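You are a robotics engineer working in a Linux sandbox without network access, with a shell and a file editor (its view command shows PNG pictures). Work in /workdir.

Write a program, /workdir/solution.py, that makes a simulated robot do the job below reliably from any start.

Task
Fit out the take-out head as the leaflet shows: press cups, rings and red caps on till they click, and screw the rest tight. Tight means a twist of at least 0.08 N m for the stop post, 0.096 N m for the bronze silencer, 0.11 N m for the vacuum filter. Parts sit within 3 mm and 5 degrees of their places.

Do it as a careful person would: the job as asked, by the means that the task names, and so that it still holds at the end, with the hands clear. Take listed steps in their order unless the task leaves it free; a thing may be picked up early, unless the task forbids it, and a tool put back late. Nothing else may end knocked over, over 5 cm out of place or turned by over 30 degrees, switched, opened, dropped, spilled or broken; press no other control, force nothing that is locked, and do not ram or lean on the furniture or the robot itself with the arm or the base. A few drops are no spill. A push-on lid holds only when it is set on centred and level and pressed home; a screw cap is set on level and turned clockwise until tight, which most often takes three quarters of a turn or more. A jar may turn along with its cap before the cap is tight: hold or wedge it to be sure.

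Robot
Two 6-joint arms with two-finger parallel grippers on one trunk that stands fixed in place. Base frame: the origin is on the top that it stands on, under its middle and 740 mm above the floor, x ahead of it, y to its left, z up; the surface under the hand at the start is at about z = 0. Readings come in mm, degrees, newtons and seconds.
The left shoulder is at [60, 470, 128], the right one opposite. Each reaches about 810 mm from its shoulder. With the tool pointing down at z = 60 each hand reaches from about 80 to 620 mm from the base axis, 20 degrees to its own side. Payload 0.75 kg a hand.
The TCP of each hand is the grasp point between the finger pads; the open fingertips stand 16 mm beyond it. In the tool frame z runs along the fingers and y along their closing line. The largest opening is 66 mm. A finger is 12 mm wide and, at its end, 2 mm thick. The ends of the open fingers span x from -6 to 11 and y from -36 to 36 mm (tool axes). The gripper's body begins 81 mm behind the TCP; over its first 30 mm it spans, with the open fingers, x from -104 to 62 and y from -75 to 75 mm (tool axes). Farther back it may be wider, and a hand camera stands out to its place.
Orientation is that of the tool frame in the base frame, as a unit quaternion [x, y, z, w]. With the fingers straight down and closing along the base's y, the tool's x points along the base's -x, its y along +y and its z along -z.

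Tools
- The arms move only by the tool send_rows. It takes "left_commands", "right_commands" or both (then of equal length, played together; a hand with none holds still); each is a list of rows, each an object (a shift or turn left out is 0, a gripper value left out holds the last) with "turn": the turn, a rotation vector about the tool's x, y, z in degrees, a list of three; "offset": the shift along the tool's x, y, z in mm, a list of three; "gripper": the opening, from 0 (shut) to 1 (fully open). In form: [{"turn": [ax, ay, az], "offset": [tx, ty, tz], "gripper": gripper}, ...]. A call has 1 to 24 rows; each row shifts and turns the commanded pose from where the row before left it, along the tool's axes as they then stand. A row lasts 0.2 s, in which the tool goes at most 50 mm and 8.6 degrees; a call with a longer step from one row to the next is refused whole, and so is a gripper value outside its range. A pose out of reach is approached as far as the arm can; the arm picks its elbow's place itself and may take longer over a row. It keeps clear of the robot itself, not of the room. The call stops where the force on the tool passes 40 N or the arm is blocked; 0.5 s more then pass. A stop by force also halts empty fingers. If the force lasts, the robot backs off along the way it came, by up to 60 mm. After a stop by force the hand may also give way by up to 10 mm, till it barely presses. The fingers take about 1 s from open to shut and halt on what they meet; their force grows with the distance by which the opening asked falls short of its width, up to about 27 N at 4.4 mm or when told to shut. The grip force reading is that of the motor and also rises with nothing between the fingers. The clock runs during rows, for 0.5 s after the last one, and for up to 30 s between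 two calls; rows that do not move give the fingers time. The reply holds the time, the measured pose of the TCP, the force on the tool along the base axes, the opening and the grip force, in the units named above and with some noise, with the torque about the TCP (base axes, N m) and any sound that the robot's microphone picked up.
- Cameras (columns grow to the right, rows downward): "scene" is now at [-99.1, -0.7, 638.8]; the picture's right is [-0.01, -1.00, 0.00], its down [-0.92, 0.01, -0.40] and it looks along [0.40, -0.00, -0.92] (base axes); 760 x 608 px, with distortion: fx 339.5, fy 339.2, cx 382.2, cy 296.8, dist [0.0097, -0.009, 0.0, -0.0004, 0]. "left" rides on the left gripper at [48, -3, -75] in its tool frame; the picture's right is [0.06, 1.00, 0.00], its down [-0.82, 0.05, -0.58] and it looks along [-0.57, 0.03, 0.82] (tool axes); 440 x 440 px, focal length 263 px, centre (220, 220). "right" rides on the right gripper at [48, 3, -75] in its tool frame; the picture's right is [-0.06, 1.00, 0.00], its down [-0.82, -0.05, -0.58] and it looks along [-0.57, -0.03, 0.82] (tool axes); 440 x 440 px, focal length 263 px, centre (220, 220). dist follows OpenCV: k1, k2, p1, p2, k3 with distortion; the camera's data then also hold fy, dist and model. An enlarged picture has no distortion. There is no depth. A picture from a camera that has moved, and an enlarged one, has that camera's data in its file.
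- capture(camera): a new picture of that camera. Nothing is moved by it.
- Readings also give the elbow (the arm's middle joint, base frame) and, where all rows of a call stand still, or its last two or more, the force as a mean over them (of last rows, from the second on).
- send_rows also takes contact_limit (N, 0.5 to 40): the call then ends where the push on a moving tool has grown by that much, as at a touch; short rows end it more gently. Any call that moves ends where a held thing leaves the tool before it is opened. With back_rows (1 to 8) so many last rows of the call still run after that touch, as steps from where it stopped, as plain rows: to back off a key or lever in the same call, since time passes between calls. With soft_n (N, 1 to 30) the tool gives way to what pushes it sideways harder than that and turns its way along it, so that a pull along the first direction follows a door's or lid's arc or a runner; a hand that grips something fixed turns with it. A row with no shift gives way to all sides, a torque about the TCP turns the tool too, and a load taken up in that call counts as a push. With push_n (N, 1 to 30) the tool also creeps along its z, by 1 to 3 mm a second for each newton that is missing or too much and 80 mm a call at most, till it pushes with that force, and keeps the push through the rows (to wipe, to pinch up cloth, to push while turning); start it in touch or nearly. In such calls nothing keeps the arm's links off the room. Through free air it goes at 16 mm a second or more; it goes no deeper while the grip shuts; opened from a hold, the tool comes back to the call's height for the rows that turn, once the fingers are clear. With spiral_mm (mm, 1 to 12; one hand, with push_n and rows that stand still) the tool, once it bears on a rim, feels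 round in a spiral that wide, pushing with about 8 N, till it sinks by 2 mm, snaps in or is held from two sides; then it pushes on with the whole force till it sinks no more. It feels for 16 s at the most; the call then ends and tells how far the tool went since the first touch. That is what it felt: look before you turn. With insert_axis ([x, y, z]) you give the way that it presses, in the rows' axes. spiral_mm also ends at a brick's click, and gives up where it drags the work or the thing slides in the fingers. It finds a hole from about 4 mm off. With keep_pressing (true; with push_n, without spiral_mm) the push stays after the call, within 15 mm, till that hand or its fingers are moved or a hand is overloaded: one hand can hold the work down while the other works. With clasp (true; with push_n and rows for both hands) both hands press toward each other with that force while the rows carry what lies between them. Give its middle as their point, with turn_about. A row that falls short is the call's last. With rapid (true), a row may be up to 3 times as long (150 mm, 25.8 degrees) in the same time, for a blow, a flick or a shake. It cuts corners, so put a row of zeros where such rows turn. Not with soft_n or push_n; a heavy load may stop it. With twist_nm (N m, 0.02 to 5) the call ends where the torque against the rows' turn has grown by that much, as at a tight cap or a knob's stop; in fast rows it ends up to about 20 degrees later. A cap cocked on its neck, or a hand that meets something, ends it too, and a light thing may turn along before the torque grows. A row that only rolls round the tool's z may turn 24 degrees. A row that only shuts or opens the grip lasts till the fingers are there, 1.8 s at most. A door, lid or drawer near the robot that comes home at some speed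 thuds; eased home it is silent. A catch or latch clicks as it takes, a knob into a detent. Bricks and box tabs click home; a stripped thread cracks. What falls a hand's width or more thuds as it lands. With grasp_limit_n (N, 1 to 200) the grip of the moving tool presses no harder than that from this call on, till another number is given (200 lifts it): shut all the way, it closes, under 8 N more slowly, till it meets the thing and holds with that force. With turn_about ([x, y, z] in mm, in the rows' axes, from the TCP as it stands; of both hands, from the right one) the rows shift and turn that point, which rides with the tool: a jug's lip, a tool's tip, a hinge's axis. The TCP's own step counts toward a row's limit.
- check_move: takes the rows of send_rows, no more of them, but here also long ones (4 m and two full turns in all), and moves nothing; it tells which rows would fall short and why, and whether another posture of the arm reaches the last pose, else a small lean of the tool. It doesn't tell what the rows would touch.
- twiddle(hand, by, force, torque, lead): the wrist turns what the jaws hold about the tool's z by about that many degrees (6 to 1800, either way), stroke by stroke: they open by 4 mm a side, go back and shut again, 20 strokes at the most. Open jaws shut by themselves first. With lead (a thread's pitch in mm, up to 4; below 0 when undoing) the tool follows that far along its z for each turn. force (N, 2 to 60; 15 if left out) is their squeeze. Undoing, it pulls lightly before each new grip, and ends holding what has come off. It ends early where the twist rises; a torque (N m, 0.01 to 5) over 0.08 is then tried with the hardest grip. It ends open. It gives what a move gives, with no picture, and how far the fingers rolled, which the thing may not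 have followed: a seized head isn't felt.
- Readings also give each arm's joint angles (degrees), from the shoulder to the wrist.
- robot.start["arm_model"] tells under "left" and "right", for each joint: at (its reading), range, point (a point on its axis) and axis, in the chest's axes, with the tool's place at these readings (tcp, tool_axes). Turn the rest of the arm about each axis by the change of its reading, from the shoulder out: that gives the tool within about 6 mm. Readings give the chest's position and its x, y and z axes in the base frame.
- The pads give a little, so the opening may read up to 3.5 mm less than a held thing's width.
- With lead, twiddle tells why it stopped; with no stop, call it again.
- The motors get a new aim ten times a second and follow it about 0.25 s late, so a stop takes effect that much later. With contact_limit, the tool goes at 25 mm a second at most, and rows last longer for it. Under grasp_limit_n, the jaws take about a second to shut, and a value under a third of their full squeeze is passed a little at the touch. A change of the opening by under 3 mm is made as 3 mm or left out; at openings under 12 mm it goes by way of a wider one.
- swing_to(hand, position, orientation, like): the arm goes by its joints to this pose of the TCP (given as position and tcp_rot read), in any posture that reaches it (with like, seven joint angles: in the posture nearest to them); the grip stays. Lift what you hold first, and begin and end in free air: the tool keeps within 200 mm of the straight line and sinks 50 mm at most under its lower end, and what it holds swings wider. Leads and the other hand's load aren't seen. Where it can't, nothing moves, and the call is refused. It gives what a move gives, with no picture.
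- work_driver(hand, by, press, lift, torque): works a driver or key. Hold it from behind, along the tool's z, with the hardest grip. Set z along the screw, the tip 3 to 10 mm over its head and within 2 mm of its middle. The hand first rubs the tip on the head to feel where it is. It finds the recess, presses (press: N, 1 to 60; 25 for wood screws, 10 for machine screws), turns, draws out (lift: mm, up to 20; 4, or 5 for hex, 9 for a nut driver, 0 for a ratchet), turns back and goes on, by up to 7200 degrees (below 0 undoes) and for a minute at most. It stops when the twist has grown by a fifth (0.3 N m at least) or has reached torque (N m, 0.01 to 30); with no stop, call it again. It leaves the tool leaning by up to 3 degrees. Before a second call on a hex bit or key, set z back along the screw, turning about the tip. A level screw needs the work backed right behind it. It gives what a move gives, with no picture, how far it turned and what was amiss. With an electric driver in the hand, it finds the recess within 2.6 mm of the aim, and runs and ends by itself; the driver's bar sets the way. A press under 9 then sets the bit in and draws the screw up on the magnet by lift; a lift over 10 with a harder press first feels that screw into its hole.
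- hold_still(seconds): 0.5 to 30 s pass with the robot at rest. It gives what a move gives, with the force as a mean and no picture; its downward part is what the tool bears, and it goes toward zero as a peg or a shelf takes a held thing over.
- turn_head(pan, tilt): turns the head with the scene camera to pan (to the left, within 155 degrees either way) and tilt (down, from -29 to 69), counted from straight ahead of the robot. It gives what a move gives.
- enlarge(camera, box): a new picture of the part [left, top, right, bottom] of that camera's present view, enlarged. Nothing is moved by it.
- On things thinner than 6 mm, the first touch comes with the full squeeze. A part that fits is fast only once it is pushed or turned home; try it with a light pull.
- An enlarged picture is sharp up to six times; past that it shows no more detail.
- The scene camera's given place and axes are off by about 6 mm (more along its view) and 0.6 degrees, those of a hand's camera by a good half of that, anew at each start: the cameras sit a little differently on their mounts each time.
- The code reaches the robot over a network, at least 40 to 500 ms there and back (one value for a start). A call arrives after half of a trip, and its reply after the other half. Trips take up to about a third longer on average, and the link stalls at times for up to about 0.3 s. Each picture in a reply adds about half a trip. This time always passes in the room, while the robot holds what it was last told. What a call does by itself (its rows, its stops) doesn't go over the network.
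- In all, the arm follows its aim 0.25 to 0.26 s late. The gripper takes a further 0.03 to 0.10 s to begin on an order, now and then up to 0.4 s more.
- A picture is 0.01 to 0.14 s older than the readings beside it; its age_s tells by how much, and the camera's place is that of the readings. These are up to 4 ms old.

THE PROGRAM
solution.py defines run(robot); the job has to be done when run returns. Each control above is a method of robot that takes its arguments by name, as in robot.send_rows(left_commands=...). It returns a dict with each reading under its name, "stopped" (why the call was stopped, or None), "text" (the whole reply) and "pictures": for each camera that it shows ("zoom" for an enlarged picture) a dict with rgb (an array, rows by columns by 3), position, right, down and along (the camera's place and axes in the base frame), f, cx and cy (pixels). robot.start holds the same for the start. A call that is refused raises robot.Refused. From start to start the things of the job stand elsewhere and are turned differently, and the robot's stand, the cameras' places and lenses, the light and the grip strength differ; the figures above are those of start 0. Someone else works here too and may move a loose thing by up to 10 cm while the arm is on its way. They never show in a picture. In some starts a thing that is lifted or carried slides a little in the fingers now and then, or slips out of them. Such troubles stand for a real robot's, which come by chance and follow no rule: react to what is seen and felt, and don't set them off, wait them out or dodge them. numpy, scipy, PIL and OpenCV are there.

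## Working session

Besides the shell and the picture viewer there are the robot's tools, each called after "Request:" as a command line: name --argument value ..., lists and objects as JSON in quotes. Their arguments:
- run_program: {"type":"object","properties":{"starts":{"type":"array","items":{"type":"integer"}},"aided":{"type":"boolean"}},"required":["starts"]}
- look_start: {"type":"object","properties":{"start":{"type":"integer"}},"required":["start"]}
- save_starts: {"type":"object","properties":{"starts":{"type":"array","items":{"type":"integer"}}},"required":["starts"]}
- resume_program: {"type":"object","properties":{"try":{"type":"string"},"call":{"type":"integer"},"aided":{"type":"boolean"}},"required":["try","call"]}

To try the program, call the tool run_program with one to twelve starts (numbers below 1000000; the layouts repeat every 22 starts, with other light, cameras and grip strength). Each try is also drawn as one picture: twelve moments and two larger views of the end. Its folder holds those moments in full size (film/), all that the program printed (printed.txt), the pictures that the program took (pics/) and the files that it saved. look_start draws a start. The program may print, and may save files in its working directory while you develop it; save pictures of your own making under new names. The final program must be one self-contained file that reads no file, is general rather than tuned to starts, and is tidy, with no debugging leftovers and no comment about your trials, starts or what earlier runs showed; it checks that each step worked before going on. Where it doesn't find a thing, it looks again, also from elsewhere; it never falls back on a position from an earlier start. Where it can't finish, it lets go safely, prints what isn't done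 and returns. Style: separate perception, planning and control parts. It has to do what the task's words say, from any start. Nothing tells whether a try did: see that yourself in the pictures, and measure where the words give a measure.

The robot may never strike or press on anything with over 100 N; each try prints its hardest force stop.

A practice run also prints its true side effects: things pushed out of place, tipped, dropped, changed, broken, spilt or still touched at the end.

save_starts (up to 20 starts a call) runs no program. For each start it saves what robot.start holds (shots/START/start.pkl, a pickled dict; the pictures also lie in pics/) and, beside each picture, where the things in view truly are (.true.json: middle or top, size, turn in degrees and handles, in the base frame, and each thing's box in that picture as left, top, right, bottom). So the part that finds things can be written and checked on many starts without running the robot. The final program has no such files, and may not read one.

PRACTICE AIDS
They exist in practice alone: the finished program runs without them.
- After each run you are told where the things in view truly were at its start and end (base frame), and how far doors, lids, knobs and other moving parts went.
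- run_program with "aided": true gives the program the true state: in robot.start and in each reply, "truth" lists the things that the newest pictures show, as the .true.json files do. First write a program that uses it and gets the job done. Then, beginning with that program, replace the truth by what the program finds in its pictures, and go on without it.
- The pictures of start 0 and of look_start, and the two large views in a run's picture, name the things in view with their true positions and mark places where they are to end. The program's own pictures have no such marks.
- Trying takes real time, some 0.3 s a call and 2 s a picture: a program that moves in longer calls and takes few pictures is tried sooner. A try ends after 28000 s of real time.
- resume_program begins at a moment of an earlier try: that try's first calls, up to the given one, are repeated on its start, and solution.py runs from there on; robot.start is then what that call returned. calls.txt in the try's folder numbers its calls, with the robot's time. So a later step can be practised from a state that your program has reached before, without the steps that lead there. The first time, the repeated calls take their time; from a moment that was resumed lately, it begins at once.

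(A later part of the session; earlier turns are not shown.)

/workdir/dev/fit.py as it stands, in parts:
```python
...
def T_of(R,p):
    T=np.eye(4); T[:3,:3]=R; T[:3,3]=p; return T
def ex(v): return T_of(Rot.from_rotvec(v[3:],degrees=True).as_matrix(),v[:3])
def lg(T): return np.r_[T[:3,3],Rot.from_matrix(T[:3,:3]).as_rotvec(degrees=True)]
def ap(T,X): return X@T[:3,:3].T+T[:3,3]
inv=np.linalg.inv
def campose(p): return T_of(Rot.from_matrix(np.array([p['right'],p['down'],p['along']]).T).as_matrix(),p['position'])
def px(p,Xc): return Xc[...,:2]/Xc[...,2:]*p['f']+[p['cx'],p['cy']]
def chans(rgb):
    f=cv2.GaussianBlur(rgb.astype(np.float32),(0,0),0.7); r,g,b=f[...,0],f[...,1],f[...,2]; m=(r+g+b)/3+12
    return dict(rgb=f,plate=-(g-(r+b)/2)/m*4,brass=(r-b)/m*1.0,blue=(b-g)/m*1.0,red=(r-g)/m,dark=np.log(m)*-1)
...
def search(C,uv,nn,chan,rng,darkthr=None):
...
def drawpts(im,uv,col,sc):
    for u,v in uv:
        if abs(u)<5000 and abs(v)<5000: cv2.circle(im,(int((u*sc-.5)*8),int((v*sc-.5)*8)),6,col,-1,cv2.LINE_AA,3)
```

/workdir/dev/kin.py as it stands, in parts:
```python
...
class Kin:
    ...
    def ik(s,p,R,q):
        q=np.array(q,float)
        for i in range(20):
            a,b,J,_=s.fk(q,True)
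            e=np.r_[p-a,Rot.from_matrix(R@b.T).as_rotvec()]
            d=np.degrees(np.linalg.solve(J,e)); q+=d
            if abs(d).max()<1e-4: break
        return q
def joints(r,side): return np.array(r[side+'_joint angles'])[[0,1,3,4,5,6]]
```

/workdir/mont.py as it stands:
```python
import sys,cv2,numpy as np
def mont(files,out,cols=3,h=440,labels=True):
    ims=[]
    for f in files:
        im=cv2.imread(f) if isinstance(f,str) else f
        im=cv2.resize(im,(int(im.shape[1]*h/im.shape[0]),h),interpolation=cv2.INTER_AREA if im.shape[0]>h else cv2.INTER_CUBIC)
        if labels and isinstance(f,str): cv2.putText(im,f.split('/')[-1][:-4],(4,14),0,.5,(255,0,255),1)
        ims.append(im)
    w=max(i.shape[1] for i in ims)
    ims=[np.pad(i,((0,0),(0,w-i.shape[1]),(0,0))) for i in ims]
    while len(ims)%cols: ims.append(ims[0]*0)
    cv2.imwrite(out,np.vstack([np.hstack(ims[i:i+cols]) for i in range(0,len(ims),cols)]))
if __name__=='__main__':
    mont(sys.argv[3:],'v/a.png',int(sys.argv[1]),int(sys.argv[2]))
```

```bash
cd /workdir; cat > dev/a7.py <<'EOF'
import sys,pickle; sys.path.insert(0,'dev'); sys.path.insert(0,'.')
from kin import *
import mont
np.set_printoptions(precision=2, suppress=True, linewidth=200,formatter={'float':lambda x:'%6.2f'%x})
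st=pickle.load(open('shots/2/start.pkl','rb'))
L=pickle.load(open('runs/008_start2/log.pkl','rb'))
side='left'; K=Kin(st['arm_model'][side],np.array(st['chest position']))
E=[e for e in L if e[0]!='pic' and e[1]==side]; E=E[[i for i,e in enumerate(E) if e[0]=='swing'][-1]+1:]
q0=None
for e in E:
    r=e[4]; q=joints(r,side)
    pr=np.array(r[side+'_position']); Rr=Rot.from_quat(r[side+'_tcp_rot']).as_matrix()
    qr=K.ik(pr,Rr,q); qc=K.ik(e[2],e[3],q)
    if q0 is None: q0=qc
    print('qc',(qc-q0)[:5],'q',(qr-q0)[:5],'p',pr)
P=[e for e in L if e[0]=='pic' and (e[3] is None)]
mont.mont([((e[4]['rgb'][...,::-1]/255.)**.6*255).astype('uint8') for e in P],'v/a.png',3,500)
EOF
python3 dev/a7.py
```

```text
qc [  0.00   0.00   0.00   0.00   0.00] q [  0.01   0.16   0.13  -0.08   0.05] p [170.00  20.90  98.10]
qc [  0.06   0.00  -0.00  -0.00   0.00] q [  0.01   0.15   0.19  -0.08  -0.01] p [170.00  21.00  97.80]
qc [  0.12  -0.00   0.00  -0.00  -0.00] q [  0.05   0.15   0.25  -0.08  -0.07] p [169.60  21.00  97.50]
qc [  0.18  -0.00   0.00  -0.00   0.00] q [  0.07   0.24   0.25   0.00  -0.02] p [169.10  21.10  96.80]
qc [  0.24   0.00  -0.00  -0.00   0.00] q [  0.10   0.24   0.28   0.00  -0.06] p [168.90  21.10  96.60]
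qc [  0.30   0.00  -0.00  -0.00   0.00] q [  0.10   0.25   0.30   0.00  -0.07] p [168.90  21.10  96.50]
qc [  0.36  -0.00   0.00  -0.00  -0.00] q [  0.23   0.29   0.28   0.00  -0.10] p [167.90  20.70  96.20]
qc [  0.42   0.00  -0.00  -0.00   0.00] q [  0.25   0.38   0.19  -0.02   0.02] p [167.80  20.70  96.00]
qc [  0.48  -0.00   0.00  -0.00   0.00] q [  0.27   0.38   0.22  -0.02  -0.02] p [167.70  20.70  95.80]
qc [  0.42   0.00  -0.00  -0.00   0.00] q [  0.28   0.38   0.24  -0.02  -0.04] p [167.60  20.70  95.70]
qc [  0.36  -0.00   0.00  -0.00  -0.00] q [  0.25   0.31   0.34  -0.02  -0.07] p [167.70  21.10  95.80]
qc [  0.30  -0.00   0.00  -0.00  -0.00] q [  0.25   0.31   0.35  -0.02  -0.08] p [167.70  21.10  95.70]
qc [  0.24  -0.00   0.00  -0.00   0.00] q [  0.21   0.34   0.35   0.09  -0.08] p [167.70  21.10  95.50]
qc [  0.18  -0.00   0.00  -0.00   0.00] q [  0.22   0.41   0.28   0.06   0.03] p [167.70  21.20  95.30]
qc [  0.12   0.00  -0.00  -0.00   0.00] q [  0.21   0.44   0.25   0.06   0.03] p [167.80  21.10  95.20]
qc [  0.06   0.00  -0.00  -0.00   0.00] q [  0.11   0.45   0.29   0.06  -0.02] p [168.60  21.30  94.90]
qc [ -0.00  -0.00   0.00  -0.00   0.00] q [  0.11   0.46   0.31   0.06  -0.05] p [168.60  21.30  94.70]
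qc [ -0.06   0.00  -0.00  -0.00   0.00] q [  0.01   0.44   0.35   0.12   0.18] p [168.90  22.40  94.70]
qc [ -0.12   0.00  -0.00  -0.00   0.00] q [  0.00   0.46   0.30   0.12   0.21] p [169.00  22.30  94.80]
qc [ -0.18  -0.00   0.00  -0.00   0.00] q [ -0.14   0.52   0.24   0.12   0.21] p [170.20  22.30  94.60]
qc [ -0.24  -0.00   0.00  -0.00  -0.00] q [ -0.24   0.57   0.19   0.12   0.22] p [171.00  22.30  94.50]
qc [ -0.18   0.00  -0.00  -0.00   0.00] q [ -0.23   0.59   0.17   0.12   0.21] p [171.00  22.20  94.40]
qc [ -0.12  -0.00   0.00  -0.00   0.00] q [ -0.24   0.61   0.12   0.12   0.24] p [171.10  22.10  94.50]
qc [ -0.06   0.00  -0.00  -0.00   0.00] q [ -0.24   0.62   0.08   0.12   0.27] p [171.10  22.00  94.60]
qc [ -0.00  -0.00   0.00  -0.00  -0.00] q [ -0.24   0.64   0.05   0.12   0.28] p [171.10  21.90  94.60]
qc [  0.06   0.00  -0.00  -0.00   0.00] q [ -0.24   0.64   0.06   0.12   0.27] p [171.10  21.90  94.50]
qc [  0.12   0.00  -0.00  -0.00   0.00] q [ -0.06   0.66   0.06   0.09   0.37] p [169.70  21.90  94.40]
qc [  0.18  -0.00   0.00  -0.00   0.00] q [  0.15   0.57   0.16  -0.08   0.08] p [168.80  21.10  94.60]
qc [  0.24   0.00  -0.00  -0.00   0.00] q [  0.15   0.58   0.17  -0.08   0.06] p [168.80  21.10  94.50]
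qc [  0.24   0.10   0.00  -0.00   0.00] q [  0.24   0.64   0.13  -0.08   0.04] p [168.10  20.70  94.20]
qc [  0.24   0.20  -0.00   0.00   0.00] q [  0.22   0.66   0.14   0.03   0.04] p [167.90  20.70  94.00]
qc [  0.24   0.30   0.00   0.00  -0.00] q [  0.23   0.72   0.06   0.01   0.17] p [167.90  20.80  93.90]
qc [  0.24   0.40   0.00  -0.00  -0.00] q [  0.24   0.71   0.12   0.01   0.12] p [167.80  20.90  93.70]
qc [  0.24   0.50  -0.00   0.00   0.00] q [  0.21   0.70   0.21   0.03  -0.07] p [168.00  20.70  93.30]
qc [  0.24   0.60  -0.00   0.00   0.00] q [  0.21   0.72   0.25   0.06  -0.25] p [168.00  20.30  92.90]
qc [  0.24   0.30  -0.00   0.00   0.00] q [  0.26   1.02   0.21   0.04   0.07] p [167.40  21.30  90.70]
qc [  0.24  -0.00   0.00  -0.00  -0.00] q [  0.25   0.99   0.28   0.04   0.03] p [167.40  21.50  90.60]
qc [  0.24  -0.30   0.00  -0.00  -0.00] q [  0.23   1.02   0.23   0.07  -0.06] p [167.60  21.00  90.60]
qc [  0.24  -0.60   0.00  -0.00  -0.00] q [  0.22   1.02   0.22   0.04   0.07] p [167.70  21.40  90.70]
qc [  0.24  -0.90   0.00  -0.00  -0.00] q [  0.22   1.01   0.20   0.04   0.10] p [167.70  21.40  90.90]
qc [  0.24  -1.20   0.00  -0.00  -0.00] q [  0.17   0.98   0.21   0.15   0.15] p [167.70  21.60  91.10]
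qc [  0.24  -1.50   0.00  -0.00   0.00] q [  0.28   0.90   0.27  -0.08   0.11] p [167.50  21.70  91.40]
qc [  0.24  -1.80   0.00  -0.00  -0.00] q [  0.18   0.68   0.13   0.21   0.30] p [167.40  21.50  93.90]
qc [  0.24  -2.10   0.00   0.00  -0.00] q [  0.29   0.26   0.23  -0.02   0.09] p [167.40  21.00  96.70]
qc [  0.24  -2.40  -0.00  -0.00   0.00] q [  0.34   0.13   0.15   0.00   0.19] p [167.00  20.80  98.20]
qc [  0.24  -2.50   0.00  -0.00   0.00] q [  0.34   0.12   0.13   0.00   0.22] p [167.00  20.80  98.40]
qc [  0.24  -2.60  -0.00  -0.00   0.00] q [  0.31   0.03   0.21   0.03   0.12] p [167.10  20.80  98.70]
qc [  0.24  -2.70   0.00   0.00  -0.00] q [  0.29  -0.04   0.25   0.03   0.16] p [167.20  21.10  99.10]
qc [  0.24  -2.80   0.00   0.00   0.00] q [  0.29  -0.08   0.24   0.03   0.20] p [167.20  21.20  99.40]
qc [  0.24  -2.50  -0.00  -0.00   0.00] q [  0.30  -0.03   0.14   0.03   0.25] p [167.20  20.90  99.50]
qc [  0.24  -2.20   0.00  -0.00  -0.00] q [  0.32  -0.07   0.15   0.00  -0.08] p [167.40  19.80  99.80]
qc [  0.24  -1.90   0.00  -0.00  -0.00] q [  0.32  -0.13   0.31   0.00  -0.18] p [167.30  20.20  99.50]
qc [  0.24  -1.60   0.00  -0.00  -0.00] q [  0.31  -0.12   0.31  -0.03  -0.08] p [167.40  20.60  99.40]
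qc [  0.24  -1.30   0.00  -0.00  -0.00] q [  0.30  -0.13   0.49  -0.03  -0.25] p [167.40  20.90  98.60]
qc [  0.24  -1.00   0.00   0.00  -0.00] q [  0.33  -0.17   0.60  -0.17  -0.23] p [167.50  21.50  98.40]
qc [  0.24  -0.70   0.00   0.00   0.00] q [  0.30  -0.14   0.55   0.06  -0.15] p [167.00  21.40  98.40]
qc [  0.24  -0.40   0.00   0.00   0.00] q [  0.29  -0.09   0.50   0.06  -0.16] p [167.10  21.20  98.20]
qc [  0.24  -0.30  -0.00  -0.00   0.00] q [  0.29  -0.01   0.39   0.03  -0.02] p [167.20  21.20  98.10]
qc [  0.24  -0.20  -0.00   0.00   0.00] q [  0.29   0.00   0.41   0.03  -0.05] p [167.20  21.20  97.90]
qc [  0.24  -0.10   0.00  -0.00  -0.00] q [  0.28  -0.01   0.51   0.03  -0.14] p [167.20  21.40  97.50]
qc [  0.24   0.00  -0.00  -0.00   0.00] q [  0.28   0.08   0.42   0.00  -0.03] p [167.30  21.40  97.20]
qc [  0.24  -0.00   0.10  -0.00   0.00] q [  0.31   0.11   0.50   0.03  -0.25] p [167.10  21.00  96.60]
qc [  0.24   0.00   0.20  -0.00   0.00] q [  0.25   0.39   0.50   0.12   0.09] p [166.90  22.30  94.40]
qc [  0.24  -0.00   0.30   0.00  -0.00] q [  0.26   0.45   0.42   0.10   0.22] p [166.90  22.40  94.30]
qc [  0.24  -0.00   0.40  -0.00  -0.00] q [  0.26   0.45   0.48   0.10   0.15] p [166.90  22.50  94.00]
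qc [  0.24   0.00   0.50  -0.00   0.00] q [  0.23   0.40   0.84   0.10  -0.15] p [167.00  23.20  92.60]
qc [  0.24   0.00   0.60  -0.00   0.00] q [  0.24   0.39   1.10   0.07  -0.29] p [166.80  24.00  91.40]
qc [  0.24  -0.00   0.35  -0.00  -0.00] q [  0.24   0.38   1.15   0.07  -0.33] p [166.80  24.10  91.20]
qc [  0.24  -0.00   0.10  -0.00  -0.00] q [  0.24   0.38   0.87   0.07  -0.06] p [166.90  23.70  92.60]
qc [  0.24  -0.00  -0.15   0.00  -0.00] q [  0.20   0.43   0.72   0.12  -0.18] p [167.30  22.60  92.90]
qc [  0.24  -0.00  -0.40  -0.00  -0.00] q [  0.25   0.48   0.60   0.01  -0.14] p [167.40  22.20  93.10]
qc [  0.24  -0.00  -0.65  -0.00  -0.00] q [  0.22   0.47   0.06   0.06   0.19] p [167.80  20.70  95.90]
qc [  0.24  -0.00  -0.90   0.00  -0.00] q [  0.22   0.44  -0.01   0.00   0.04] p [168.20  19.90  96.50]
qc [  0.24  -0.00  -1.15  -0.00  -0.00] q [  0.26   0.45  -0.38  -0.03   0.04] p [168.40  18.10  98.30]
qc [  0.24  -0.00  -1.40   0.00   0.00] q [  0.24   0.47  -0.56  -0.09  -0.05] p [169.00  17.00  99.00]
qc [  0.24  -0.00  -1.50  -0.00  -0.00] q [  0.24   0.44  -0.50  -0.06  -0.18] p [169.00  16.80  99.00]
qc [  0.24  -0.00  -1.60  -0.00  -0.00] q [  0.24   0.46  -0.59  -0.06  -0.13] p [169.00  16.60  99.20]
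qc [  0.24  -0.00  -1.70  -0.00  -0.00] q [  0.28   0.41  -0.88  -0.09  -0.15] p [169.20  15.10 101.10]
qc [  0.24   0.00  -1.80  -0.00   0.00] q [  0.27   0.47  -1.22  -0.09   0.14] p [169.40  14.50 102.40]
qc [  0.24   0.00  -1.80   0.00   0.15] q [  0.27   0.50  -1.31  -0.09   0.20] p [169.40  14.30 102.60]
qc [  0.24   0.00  -1.80  -0.00   0.30] q [  0.28   0.51  -1.34  -0.09   0.21] p [169.40  14.20 102.60]
qc [  0.24   0.00  -1.80  -0.00   0.45] q [  0.27   0.52  -1.34  -0.09   0.22] p [169.50  14.20 102.60]
qc [  0.24   0.00  -1.80   0.00   0.60] q [  0.29   0.54  -1.34  -0.09   0.66] p [168.90  15.70 102.40]
qc [  0.24  -0.00  -1.80   0.00   0.75] q [  0.30   0.55  -1.38  -0.09   0.69] p [168.90  15.60 102.50]
qc [  0.24  -0.00  -1.80  -0.00   0.90] q [  0.28   0.56  -1.38  -0.09   0.68] p [169.00  15.60 102.40]
qc [  0.24  -0.00  -1.80   0.00   0.75] q [  0.28   0.54  -1.34  -0.09   0.66] p [169.00  15.70 102.40]
qc [  0.24  -0.00  -1.80   0.00   0.60] q [  0.28   0.57  -1.36  -0.09   0.66] p [169.00  15.60 102.30]
qc [  0.24  -0.00  -1.80   0.00   0.45] q [  0.22   0.59  -1.40   0.03   0.70] p [169.10  15.60 102.30]
qc [  0.24   0.00  -1.80  -0.00   0.30] q [  0.22   0.58  -1.41   0.03   0.72] p [169.10  15.60 102.40]
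qc [  0.24   0.00  -1.80  -0.00   0.15] q [  0.27   0.65  -1.51  -0.12   0.37] p [169.60  14.00 102.40]
qc [  0.24   0.00  -1.80  -0.00   0.00] q [  0.27   0.65  -1.50  -0.12   0.35] p [169.60  14.00 102.30]
qc [  0.24   0.00  -1.80  -0.00  -0.15] q [  0.27   0.66  -1.49  -0.12   0.33] p [169.60  14.00 102.20]
qc [  0.24   0.00  -1.80   0.00  -0.30] q [  0.25   0.62  -1.44  -0.12  -0.15] p [170.10  12.60 102.30]
qc [  0.24   0.00  -1.80   0.00  -0.45] q [  0.25   0.62  -1.43  -0.12  -0.16] p [170.10  12.60 102.20]
qc [  0.24  -0.00  -1.80  -0.00  -0.60] q [  0.26   0.64  -1.46  -0.12  -0.15] p [170.10  12.50 102.20]
qc [  0.24   0.00  -1.80   0.10  -0.60] q [  0.26   0.68  -1.52   0.07  -0.44] p [169.70  11.10 102.20]
qc [  0.24  -0.00  -1.80   0.20  -0.60] q [  0.26   0.61  -1.38   0.10  -0.62] p [169.60  11.10 102.10]
qc [  0.24  -0.00  -1.80   0.30  -0.60] q [  0.25   0.62  -1.38   0.10  -0.63] p [169.70  11.10 102.00]
qc [  0.24   0.00  -1.80   0.40  -0.60] q [  0.26   0.61  -1.37   0.10  -0.64] p [169.60  11.10 102.00]
qc [  0.24   0.00  -1.80   0.50  -0.60] q [  0.26   0.62  -1.36   0.10  -0.65] p [169.60  11.10 101.90]
qc [  0.24   0.00  -1.80   0.40  -0.60] q [  0.27   0.69  -1.48   0.07  -0.49] p [169.60  11.10 101.90]
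qc [  0.24  -0.00  -1.80   0.30  -0.60] q [  0.23   0.72  -1.50   0.19  -0.47] p [169.60  11.10 101.80]
qc [  0.24  -0.00  -1.80   0.20  -0.60] q [  0.23   0.72  -1.50   0.19  -0.47] p [169.60  11.10 101.80]
qc [  0.24   0.00  -1.80   0.10  -0.60] q [  0.23   0.72  -1.49   0.19  -0.49] p [169.60  11.10 101.70]
qc [  0.24   0.00  -1.80  -0.00  -0.60] q [  0.23   0.72  -1.49   0.19  -0.49] p [169.60  11.10 101.70]
qc [  0.24  -0.00  -1.80  -0.10  -0.60] q [  0.23   0.67  -1.36  -0.04  -0.61] p [170.30  11.40 101.50]
qc [  0.24  -0.00  -1.80  -0.20  -0.60] q [  0.20   0.68  -1.38  -0.04  -0.61] p [170.50  11.40 101.50]
qc [  0.24  -0.00  -1.80  -0.30  -0.60] q [  0.20   0.68  -1.38  -0.04  -0.61] p [170.50  11.40 101.50]
```

View /workdir/v/a.png

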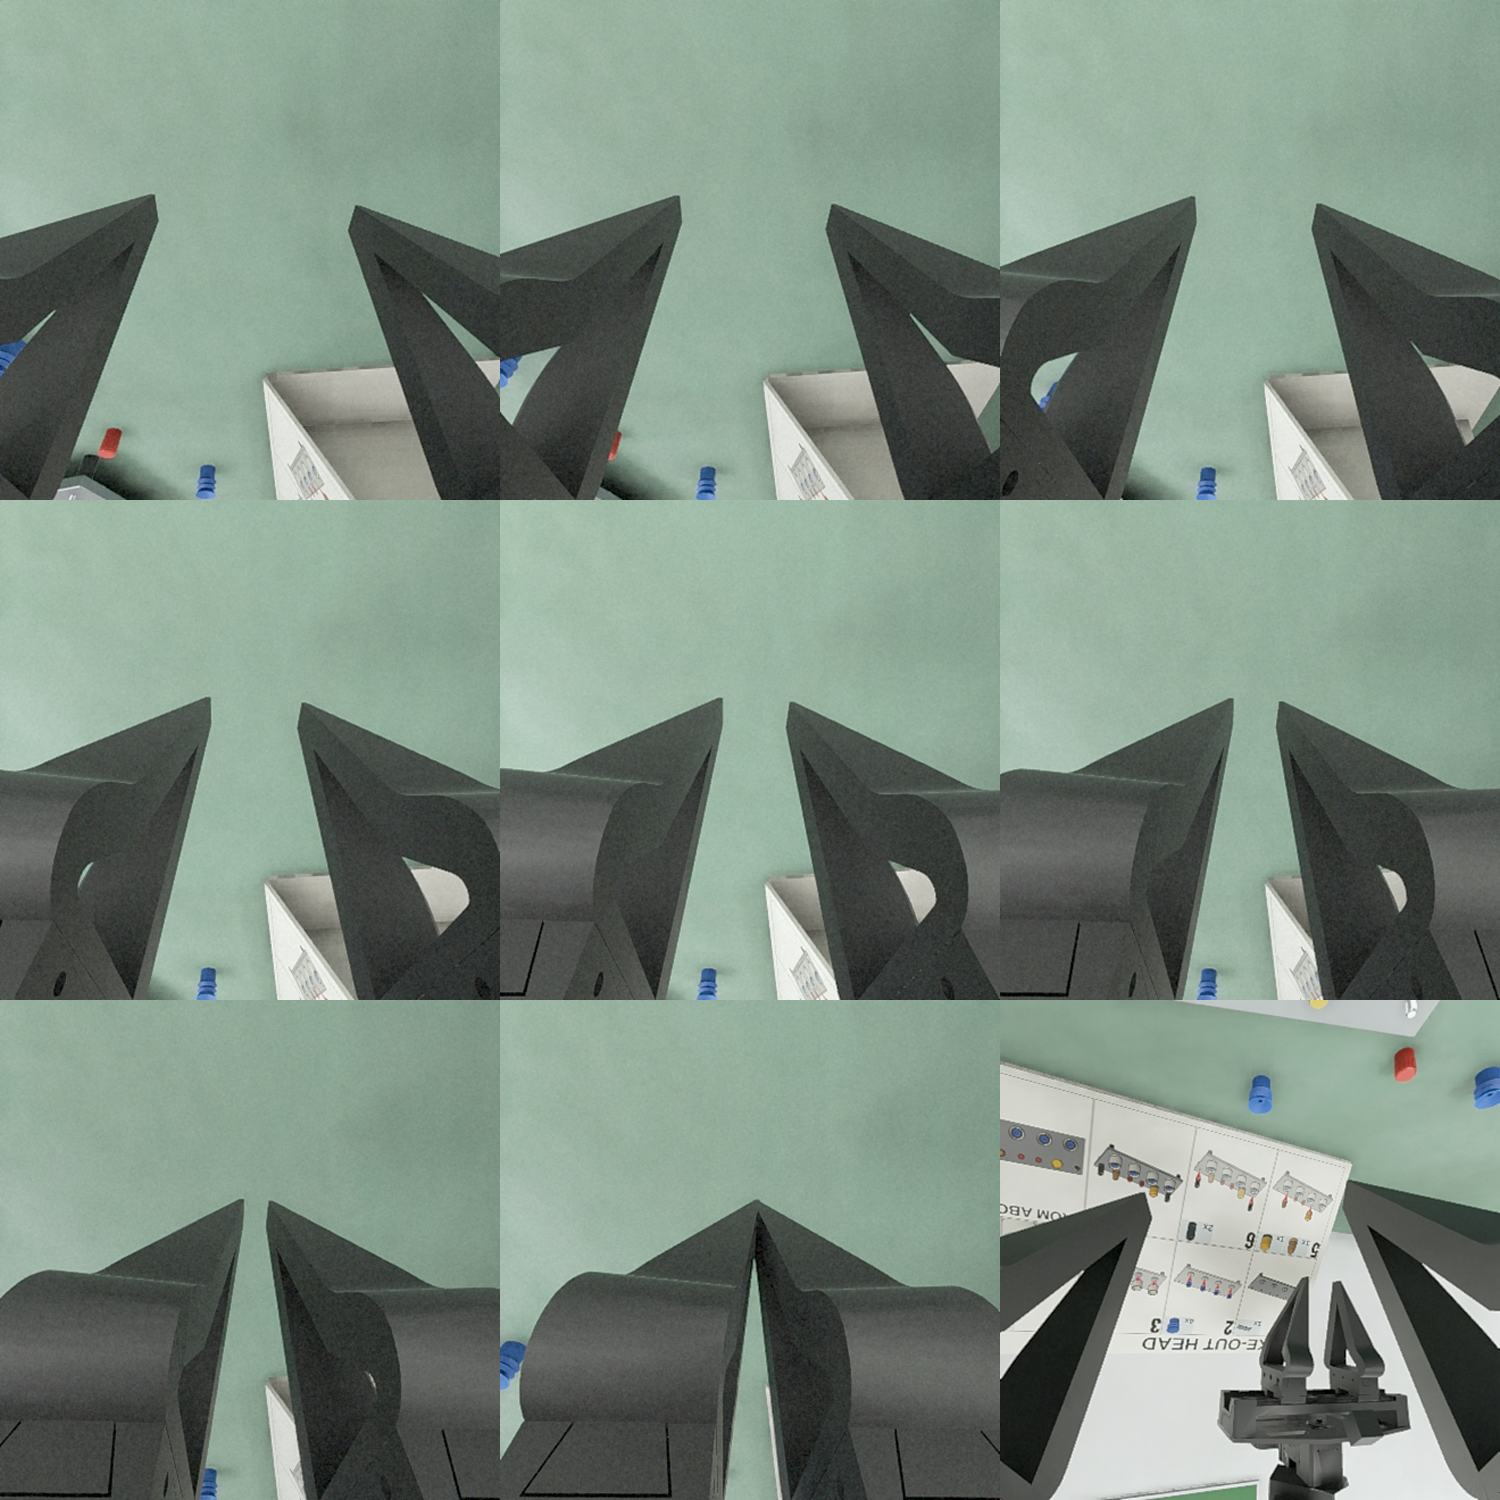

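```bash
cd /workdir; cat > dev/a8.py <<'EOF'
import sys; sys.path.insert(0,'dev'); sys.path.insert(0,'.')
from fit import *
import mont
L=pickle.load(open('runs/008_start2/log.pkl','rb'))
P=[e for e in L if e[0]=='pic' and e[2]=='fing' and e[3] is not None]
ims=[]
for k in (0,3,7):
    e=P[k]; r=e[5]; Tr=T_of(Rot.from_quat(r['left_tcp_rot']).as_matrix(),r['left_position']); M=inv(Tr)@campose(e[4])@ex(np.array([-2.00,-3.39,-1.65,-0.08,0.46,0.35])); w=r['left_grip_width']
    im=cv2.resize(((e[4]['rgb'][...,::-1]/255.)**.6*255).astype('uint8'),None,fx=2,fy=2,interpolation=cv2.INTER_CUBIC)
    X=np.array([(x,s*w/2,z) for s in(1,-1) for x in(-6,0,6) for z in (16,0)]); drawpts(im,px(e[4],ap(inv(M),X)),(255,0,255),2); ims.append(im); print(w)
mont.mont(ims,'v/a.png',3,660)
EOF
python3 dev/a8.py
```

```text
65.9
30.0
0.0
```

View /workdir/v/a.png

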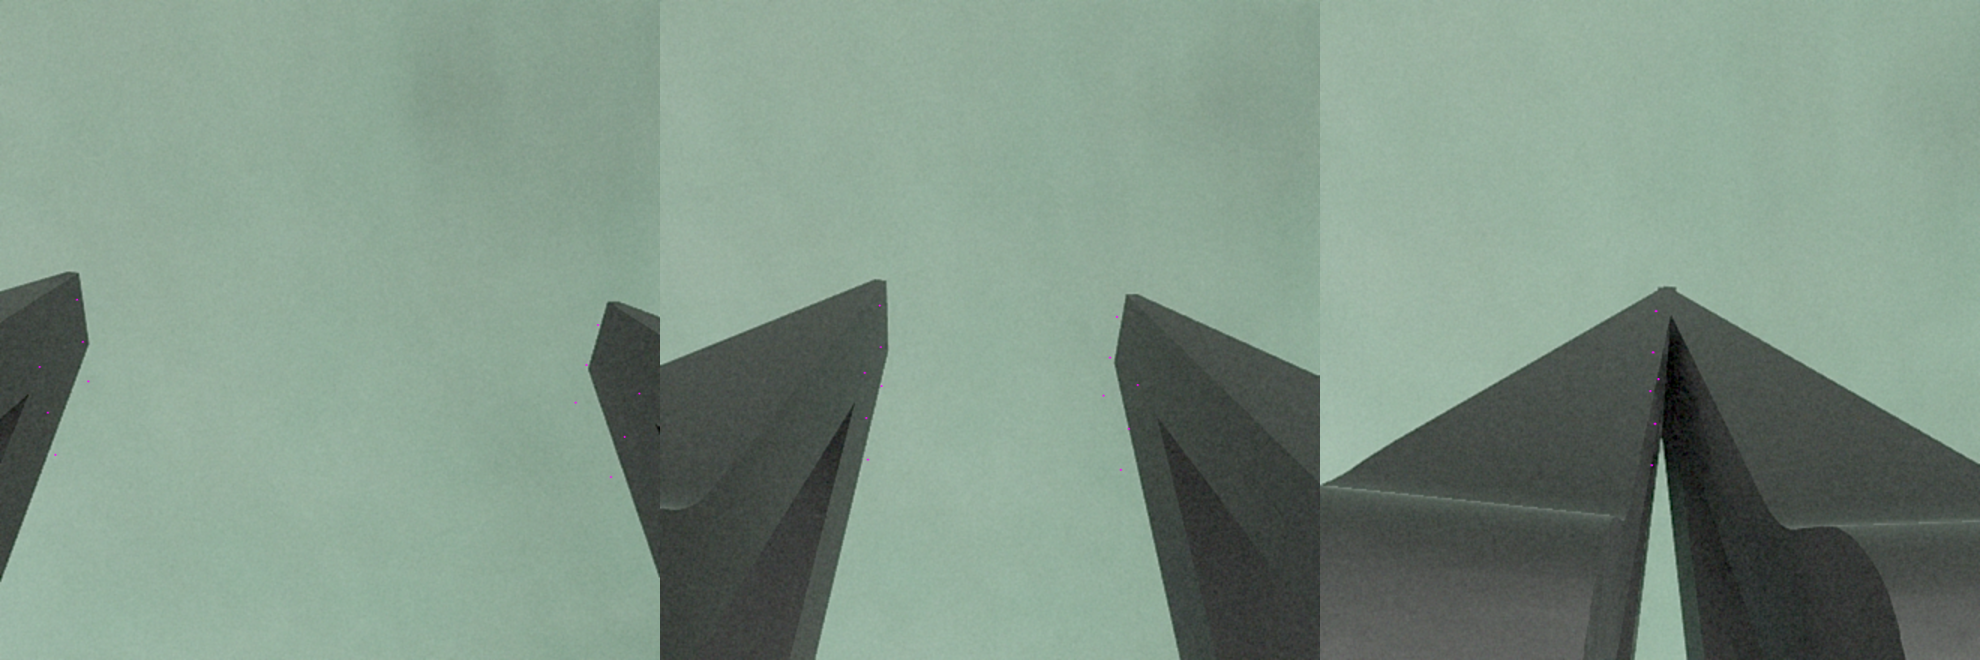

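```bash
cd /workdir; cat > dev/a9.py <<'EOF'
import sys; sys.path.insert(0,'dev'); sys.path.insert(0,'.')
from fit import *
import mont
from scipy.optimize import least_squares
L=pickle.load(open('runs/008_start2/log.pkl','rb'))
def item(pic,r,side):
    Tr=T_of(Rot.from_quat(r[side+'_tcp_rot']).as_matrix(),r[side+'_position']); return dict(pic=pic,M=inv(Tr)@campose(pic),w=r[side+'_grip_width'],C=chans(pic['rgb']))
G=[[item(e[4],e[5],'left') for e in L if e[0]=='pic' and e[2]=='fing' and e[5]['left_grip_width']>5]]
for s in range(24):
    st=pickle.load(open(f'shots/{s}/start.pkl','rb'))
    for side in ('left','right'): G.append([item(st['pictures'][side],st,side)])
print('given mounts',np.mean([lg(g[0]['M']) for g in G[1::2]],0),np.std([lg(g[0]['M']) for g in G[1::2]],0))
def lines(x,w):
    xa,xb,zt,ya,xc,yc,xd,yd,y0,zb=x; out=[]
    for s in (1,-1):
        A,B,A2,C,D=[np.array([a,s*(w/2+y0+b),c]) for a,b,c in((xa,0,zt),(xb,0,zb),(xa,ya,zt),(xc,yc,-15),(xd,yd,-15))]
        out+=[(A,B,s,6),(A2,C,-s,16),(B,D,s,16)]
    P=np.vstack([a+(b-a)*np.linspace(.15,.85,n)[:,None] for a,b,s,n in out]); T=np.vstack([np.tile((b-a)*s,(n,1)) for a,b,s,n in out]); return P,T
x=np.array([9,-1,16,1,16,14,-6,2,0,16.]); ms=np.zeros((len(G),6)); ms[0]=[-2.00,-3.39,-1.65,-0.08,0.46,0.35]
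def meas(g,m,rng):
    out=[]
    for it in g:
        W=inv(it['M']@ex(m)); P,T=lines(x,it['w']); uv=px(it['pic'],ap(W,P)); t=px(it['pic'],ap(W,P+T*.01))-uv; nn=np.c_[-t[:,1],t[:,0]]/np.linalg.norm(t,axis=1)[:,None]
        off,ok,st=search(it['C'],uv,nn,'dark',rng); out.append((it,uv+off[:,None]*nn,nn,ok&(st>.12)))
    return out
def res(M,x,m): return np.concatenate([((px(it['pic'],ap(inv(it['M']@ex(m)),lines(x,it['w'])[0]))-q)*nn).sum(1)[ok] for it,q,nn,ok in M])
W=np.array([.5,.5,.5,3,3,3])*.5
for rng in [25,20,12,8,5,3,3,2,2,2,2]:
    n=len(x); H=np.zeros((n,n)); gg=np.zeros(n); keep=[]; rs=[]
    for g,m in zip(G,ms):
        M=meas(g,m,rng); r=res(M,x,m); w=1/(1+(r/max(.5,rng/3))**2); rs.append(r)
        A=np.array([(res(M,x+d*1e-3,m)-r)/1e-3 for d in np.eye(n)]).T; B=np.array([(res(M,x,m+d*1e-3)-r)/1e-3 for d in np.eye(6)]).T
        Hb=inv(B.T@(w[:,None]*B)+np.diag(W**2)); Hab=A.T@(w[:,None]*B); gb=B.T@(w*r)+W**2*m
        H+=A.T@(w[:,None]*A)-Hab@Hb@Hab.T; gg+=A.T@(w*r)-Hab@Hb@gb; keep.append((Hb,Hab,gb))
    d=-np.linalg.solve(H+np.eye(n)*.3,gg); x+=d
    for m,(Hb,Hab,gb) in zip(ms,keep): m+=-Hb@(gb+Hab.T@d)
    print(np.median(abs(np.concatenate(rs))),x)
print(ms[0],'start2',ms[5],ms[6],'mean',ms[1::2].mean(0),ms[2::2].mean(0),'std',ms[1:].std(0),abs(ms).max(0))
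ims=[]
for g,m in [([G[0][1]],ms[0]),([G[0][8]],ms[0])]+list(zip(G,ms))[1:5]:
    it=g[0]; im=cv2.resize(it['pic']['rgb'][...,::-1],None,fx=2,fy=2); drawpts(im,px(it['pic'],ap(inv(it['M']@ex(m)),lines(x,it['w'])[0])),(255,0,255),2); ims.append(im[200:680])
mont.mont(ims,'v/a.png',2,400)
EOF
python3 dev/a9.py
```

```text
given mounts [ 47.95  -2.9  -73.98 -28.09 -26.45  83.62] [0.44 0.29 0.18 0.07 0.08 0.05]
4.929169371724105 [ 9.11 -0.99 14.78  0.9  15.45 14.89 -9.15  2.61 -0.04 15.12]
0.6429364383220771 [  8.77  -1.06  15.09   1.25  14.8   15.46 -11.01   2.9   -0.1   15.09]
0.3006262183189353 [  8.75  -1.1   15.     1.09  14.47  15.67 -12.06   3.13  -0.14  14.97]
0.1541645824909225 [  8.74  -1.12  14.86   1.03  14.31  15.74 -12.38   3.19  -0.16  14.83]
0.11998279392720489 [  8.68  -1.15  14.83   1.06  14.23  15.77 -12.39   3.17  -0.15  14.82]
0.10835751146079173 [  8.63  -1.19  14.82   1.14  14.19  15.77 -12.38   3.15  -0.14  14.85]
0.10404889285564624 [  8.6   -1.21  14.82   1.17  14.18  15.77 -12.38   3.14  -0.14  14.87]
0.10610001906752056 [  8.55  -1.23  14.83   1.28  14.18  15.72 -12.36   3.12  -0.13  14.89]
0.10359673947094952 [  8.54  -1.24  14.83   1.31  14.17  15.73 -12.36   3.11  -0.13  14.9 ]
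0.10619259253144982 [  8.53  -1.25  14.84   1.34  14.17  15.72 -12.35   3.1   -0.12  14.9 ]
0.10442376881838356 [  8.52  -1.25  14.84   1.35  14.17  15.71 -12.35   3.1   -0.12  14.91]
[-5.86 -2.79 -1.56 -0.45  2.15 -0.15] start2 [-2.12 -2.7  -2.28  0.04  0.18  0.3 ] [ 2.19  1.56 -0.59  0.17  0.1  -0.06] mean [-0.43 -0.02  0.04 -0.    0.06  0.12] [ 0.09  0.02  0.04  0.01 -0.13  0.03] std [1.93 2.65 3.54 0.14 0.22 0.31] [5.86 5.42 9.58 0.45 2.15 1.2 ]
```

View /workdir/v/a.png

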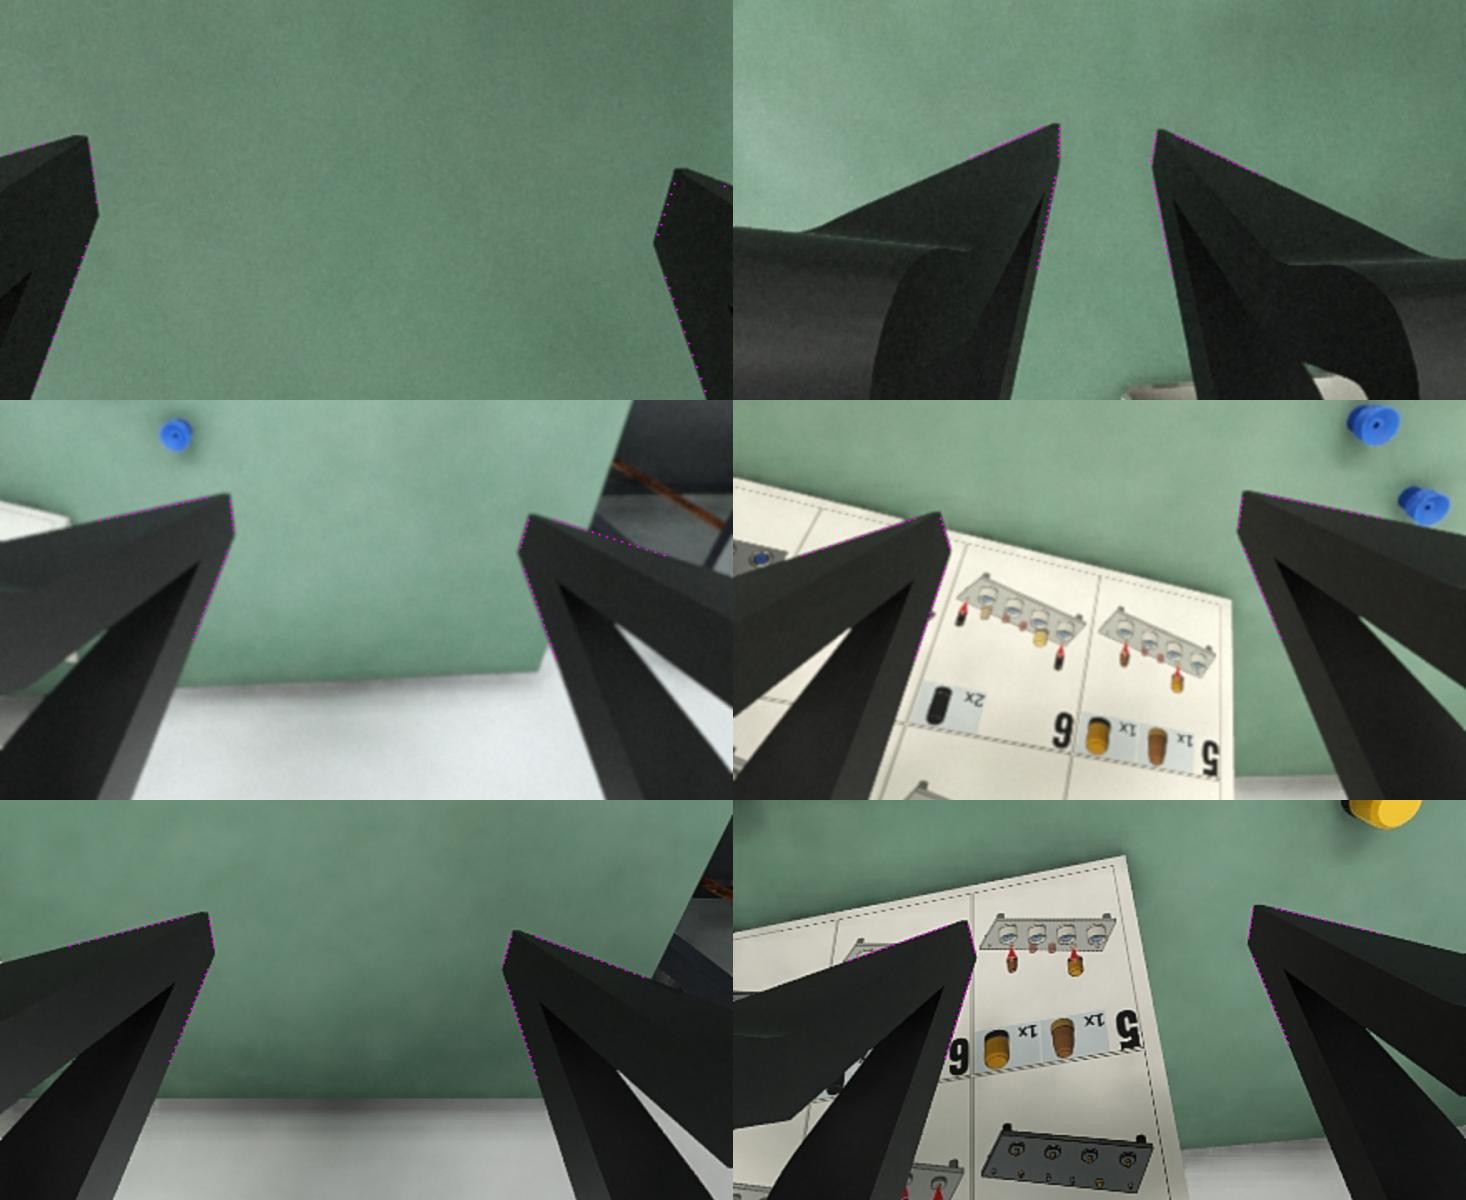

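```bash
cd /workdir; cat >> dev/a9.py <<'EOF'
print('---')
m=ms[5].copy()
for it in G[0]:
    y=np.zeros(3); w0=it['w']
    def mm(y): return lg(inv(it['M'])@T_of(np.eye(3),[y[2],y[1],0])@it['M']@ex(m))
    for rng in (10,5,3,2):
        it['w']=w0+y[0]; M=meas([it],mm(y),rng)
        def f(y): it['w']=w0+y[0]; return res(M,x,mm(y))
        s=least_squares(f,y,loss='soft_l1',f_scale=.5); y=s.x
    print(w0,it['pic']['f'],y,np.median(abs(s.fun)))
EOF
python3 dev/a9.py | sed -n '/---/,$p'
```

```text
---
65.9 262.9 [-0.04  0.18 -0.94] 0.18758880013870763
65.9 525.8 [-0.39  0.18 -1.12] 0.1144293992351715
50.0 262.9 [ 0.07  0.29 -0.8 ] 0.16190059213769434
50.0 525.8 [-0.29  0.32 -1.03] 0.23746269997133201
40.0 262.9 [ 0.14 -0.21 -0.67] 0.15155502246306518
40.0 525.8 [-0.15 -0.2  -0.83] 0.25557054874387725
30.0 262.9 [ 0.15 -0.16 -0.7 ] 0.10856367465791125
30.0 525.8 [-0.1  -0.13 -0.84] 0.18251444345350407
21.9 262.9 [ 0.25 -0.59 -0.62] 0.11676739778703407
21.9 525.8 [-0.02 -0.47 -0.79] 0.14731030316449373
15.1 262.9 [ 0.1  -0.55 -0.74] 0.09794016914734097
15.1 525.8 [-0.11 -0.52 -0.86] 0.16577004547746915
8.1 262.9 [ 0.17 -0.54 -0.63] 0.12827941989888317
8.1 525.8 [-0.04 -0.5  -0.76] 0.16325283675802288
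```

```bash
cd /workdir; cat > dev/a10.py <<'EOF'
import sys,json; sys.path.insert(0,'dev'); sys.path.insert(0,'.')
from fit import *
from collections import defaultdict
D=defaultdict(list); mind=[]
for s in range(24):
    st=pickle.load(open(f'shots/{s}/start.pkl','rb'))
    for cam in ('scene','left','right'):
        im=st['pictures'][cam]['rgb'].astype(float); T=json.load(open(f'shots/{s}/pics/000_{cam}.true.json'))['things']
        g=(im[...,1]-np.maximum(im[...,0],im[...,2]))/(im.mean(2)+10); m=g>.08
        if m.sum()>3000: D['table '+cam].append(np.median(im[m],0))
        if cam=='scene':
          for t in T:
            l,tp,r,b=t['box']; c=im[(tp+b)//2-1:(tp+b)//2+2,(l+r)//2-1:(l+r)//2+2].reshape(-1,3); D[t['name']].append(np.median(c,0))
          P=np.array([t['centre'][:2]+[t['size'][0]/2] for t in T if t['size'][0]<50]); d=np.linalg.norm(P[:,None,:2]-P[None,:,:2],axis=2)+np.eye(len(P))*1e3
          pl=[t for t in T if 'plate' in t['name']][0]; Q=(P[:,:2]-pl['centre'][:2])@Rot.from_euler('z',pl['yaw']+90,degrees=True).as_matrix()[:2,:2]; e=np.linalg.norm(np.maximum(abs(Q)-[56,140],0),axis=1)-P[:,2]
          mind.append([d.min(),(d-P[:,2]-P[:,2:]).min(),e.min(),np.hypot(P[:,0]-60,abs(P[:,1])-470).min(),np.hypot(P[:,0],P[:,1]).min()])
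for k,v in D.items():
    v=np.array(v); l=np.log((v+8)); print('%-22s'%k,len(v),'mean',np.percentile(v.mean(1),[2,50,98]),'r-g',np.percentile(l[:,0]-l[:,1],[2,50,98]),'b-g',np.percentile(l[:,2]-l[:,1],[2,50,98]))
print(np.array(mind).T.round(0))
EOF
python3 dev/a10.py
```

```text
table scene            24 mean [ 91.97 115.33 142.34] r-g [-0.28 -0.24 -0.19] b-g [-0.22 -0.14 -0.09]
take-out head plate    24 mean [113.04 149.67 184.51] r-g [-0.09 -0.04  0.01] b-g [-0.04  0.03  0.07]
suction cup            96 mean [ 69.4   98.33 124.  ] r-g [-0.76 -0.65 -0.5 ] b-g [0.57 0.68 0.77]
centring ring          96 mean [  3.9   20.33 109.33] r-g [-0.25 -0.02  0.12] b-g [-0.41 -0.14  0.01]
blanking cap           48 mean [ 74.93 100.5  131.79] r-g [0.87 1.11 1.31] b-g [-0.22 -0.1  -0.03]
stop post              48 mean [20.25 37.33 64.97] r-g [-0.18 -0.06  0.03] b-g [-0.06  0.02  0.1 ]
bronze silencer        24 mean [ 60.63  75.5  104.37] r-g [0.29 0.34 0.4 ] b-g [-0.84 -0.73 -0.58]
vacuum filter          24 mean [111.53 144.83 167.44] r-g [0.17 0.21 0.27] b-g [-1.71 -1.46 -1.31]
leaflet                13 mean [ 28.55 192.   229.75] r-g [-0.12  0.    0.05] b-g [-0.08 -0.04  0.04]
table left             23 mean [ 96.43 123.67 153.79] r-g [-0.28 -0.23 -0.18] b-g [-0.18 -0.14 -0.09]
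table right            24 mean [ 86.89 118.5  144.11] r-g [-0.29 -0.23 -0.15] b-g [-0.22 -0.14 -0.08]
insulating tape        11 mean [26.93 34.67 68.87] r-g [-0.13  0.02  0.1 ] b-g [-0.56 -0.41 -0.2 ]
[[ 45.  42.  54.  52.  50.  36.  40.  43.  46.  40.  51.  48.  52.  45.  43.  59.  50.  67.  48.  48.  56.  38.  45.  42.]
 [ 26.  20.  32.  30.  28.  21.  23.  25.  23.  22.  27.  29.  33.  30.  25.  27.  28.  41.  27.  23.  36.  21.  26.  20.]
 [ 23.  24.  38.  36.  28.  32.  18.  38.  35.  38.  33.  18.  28.  20.  25.  39.  35.  18.  24.  56.  33.  21.  23.  24.]
 [201. 174. 131. 129. 130. 139. 157. 145. 153. 134. 156. 146. 169. 165. 145. 162. 170. 146. 144. 132. 146. 159. 201. 174.]
 [201. 137. 209. 120. 203. 150. 188. 184.  78. 103. 104. 159. 170. 215. 153. 160. 156. 121. 156. 185. 108. 188. 201. 136.]]
```

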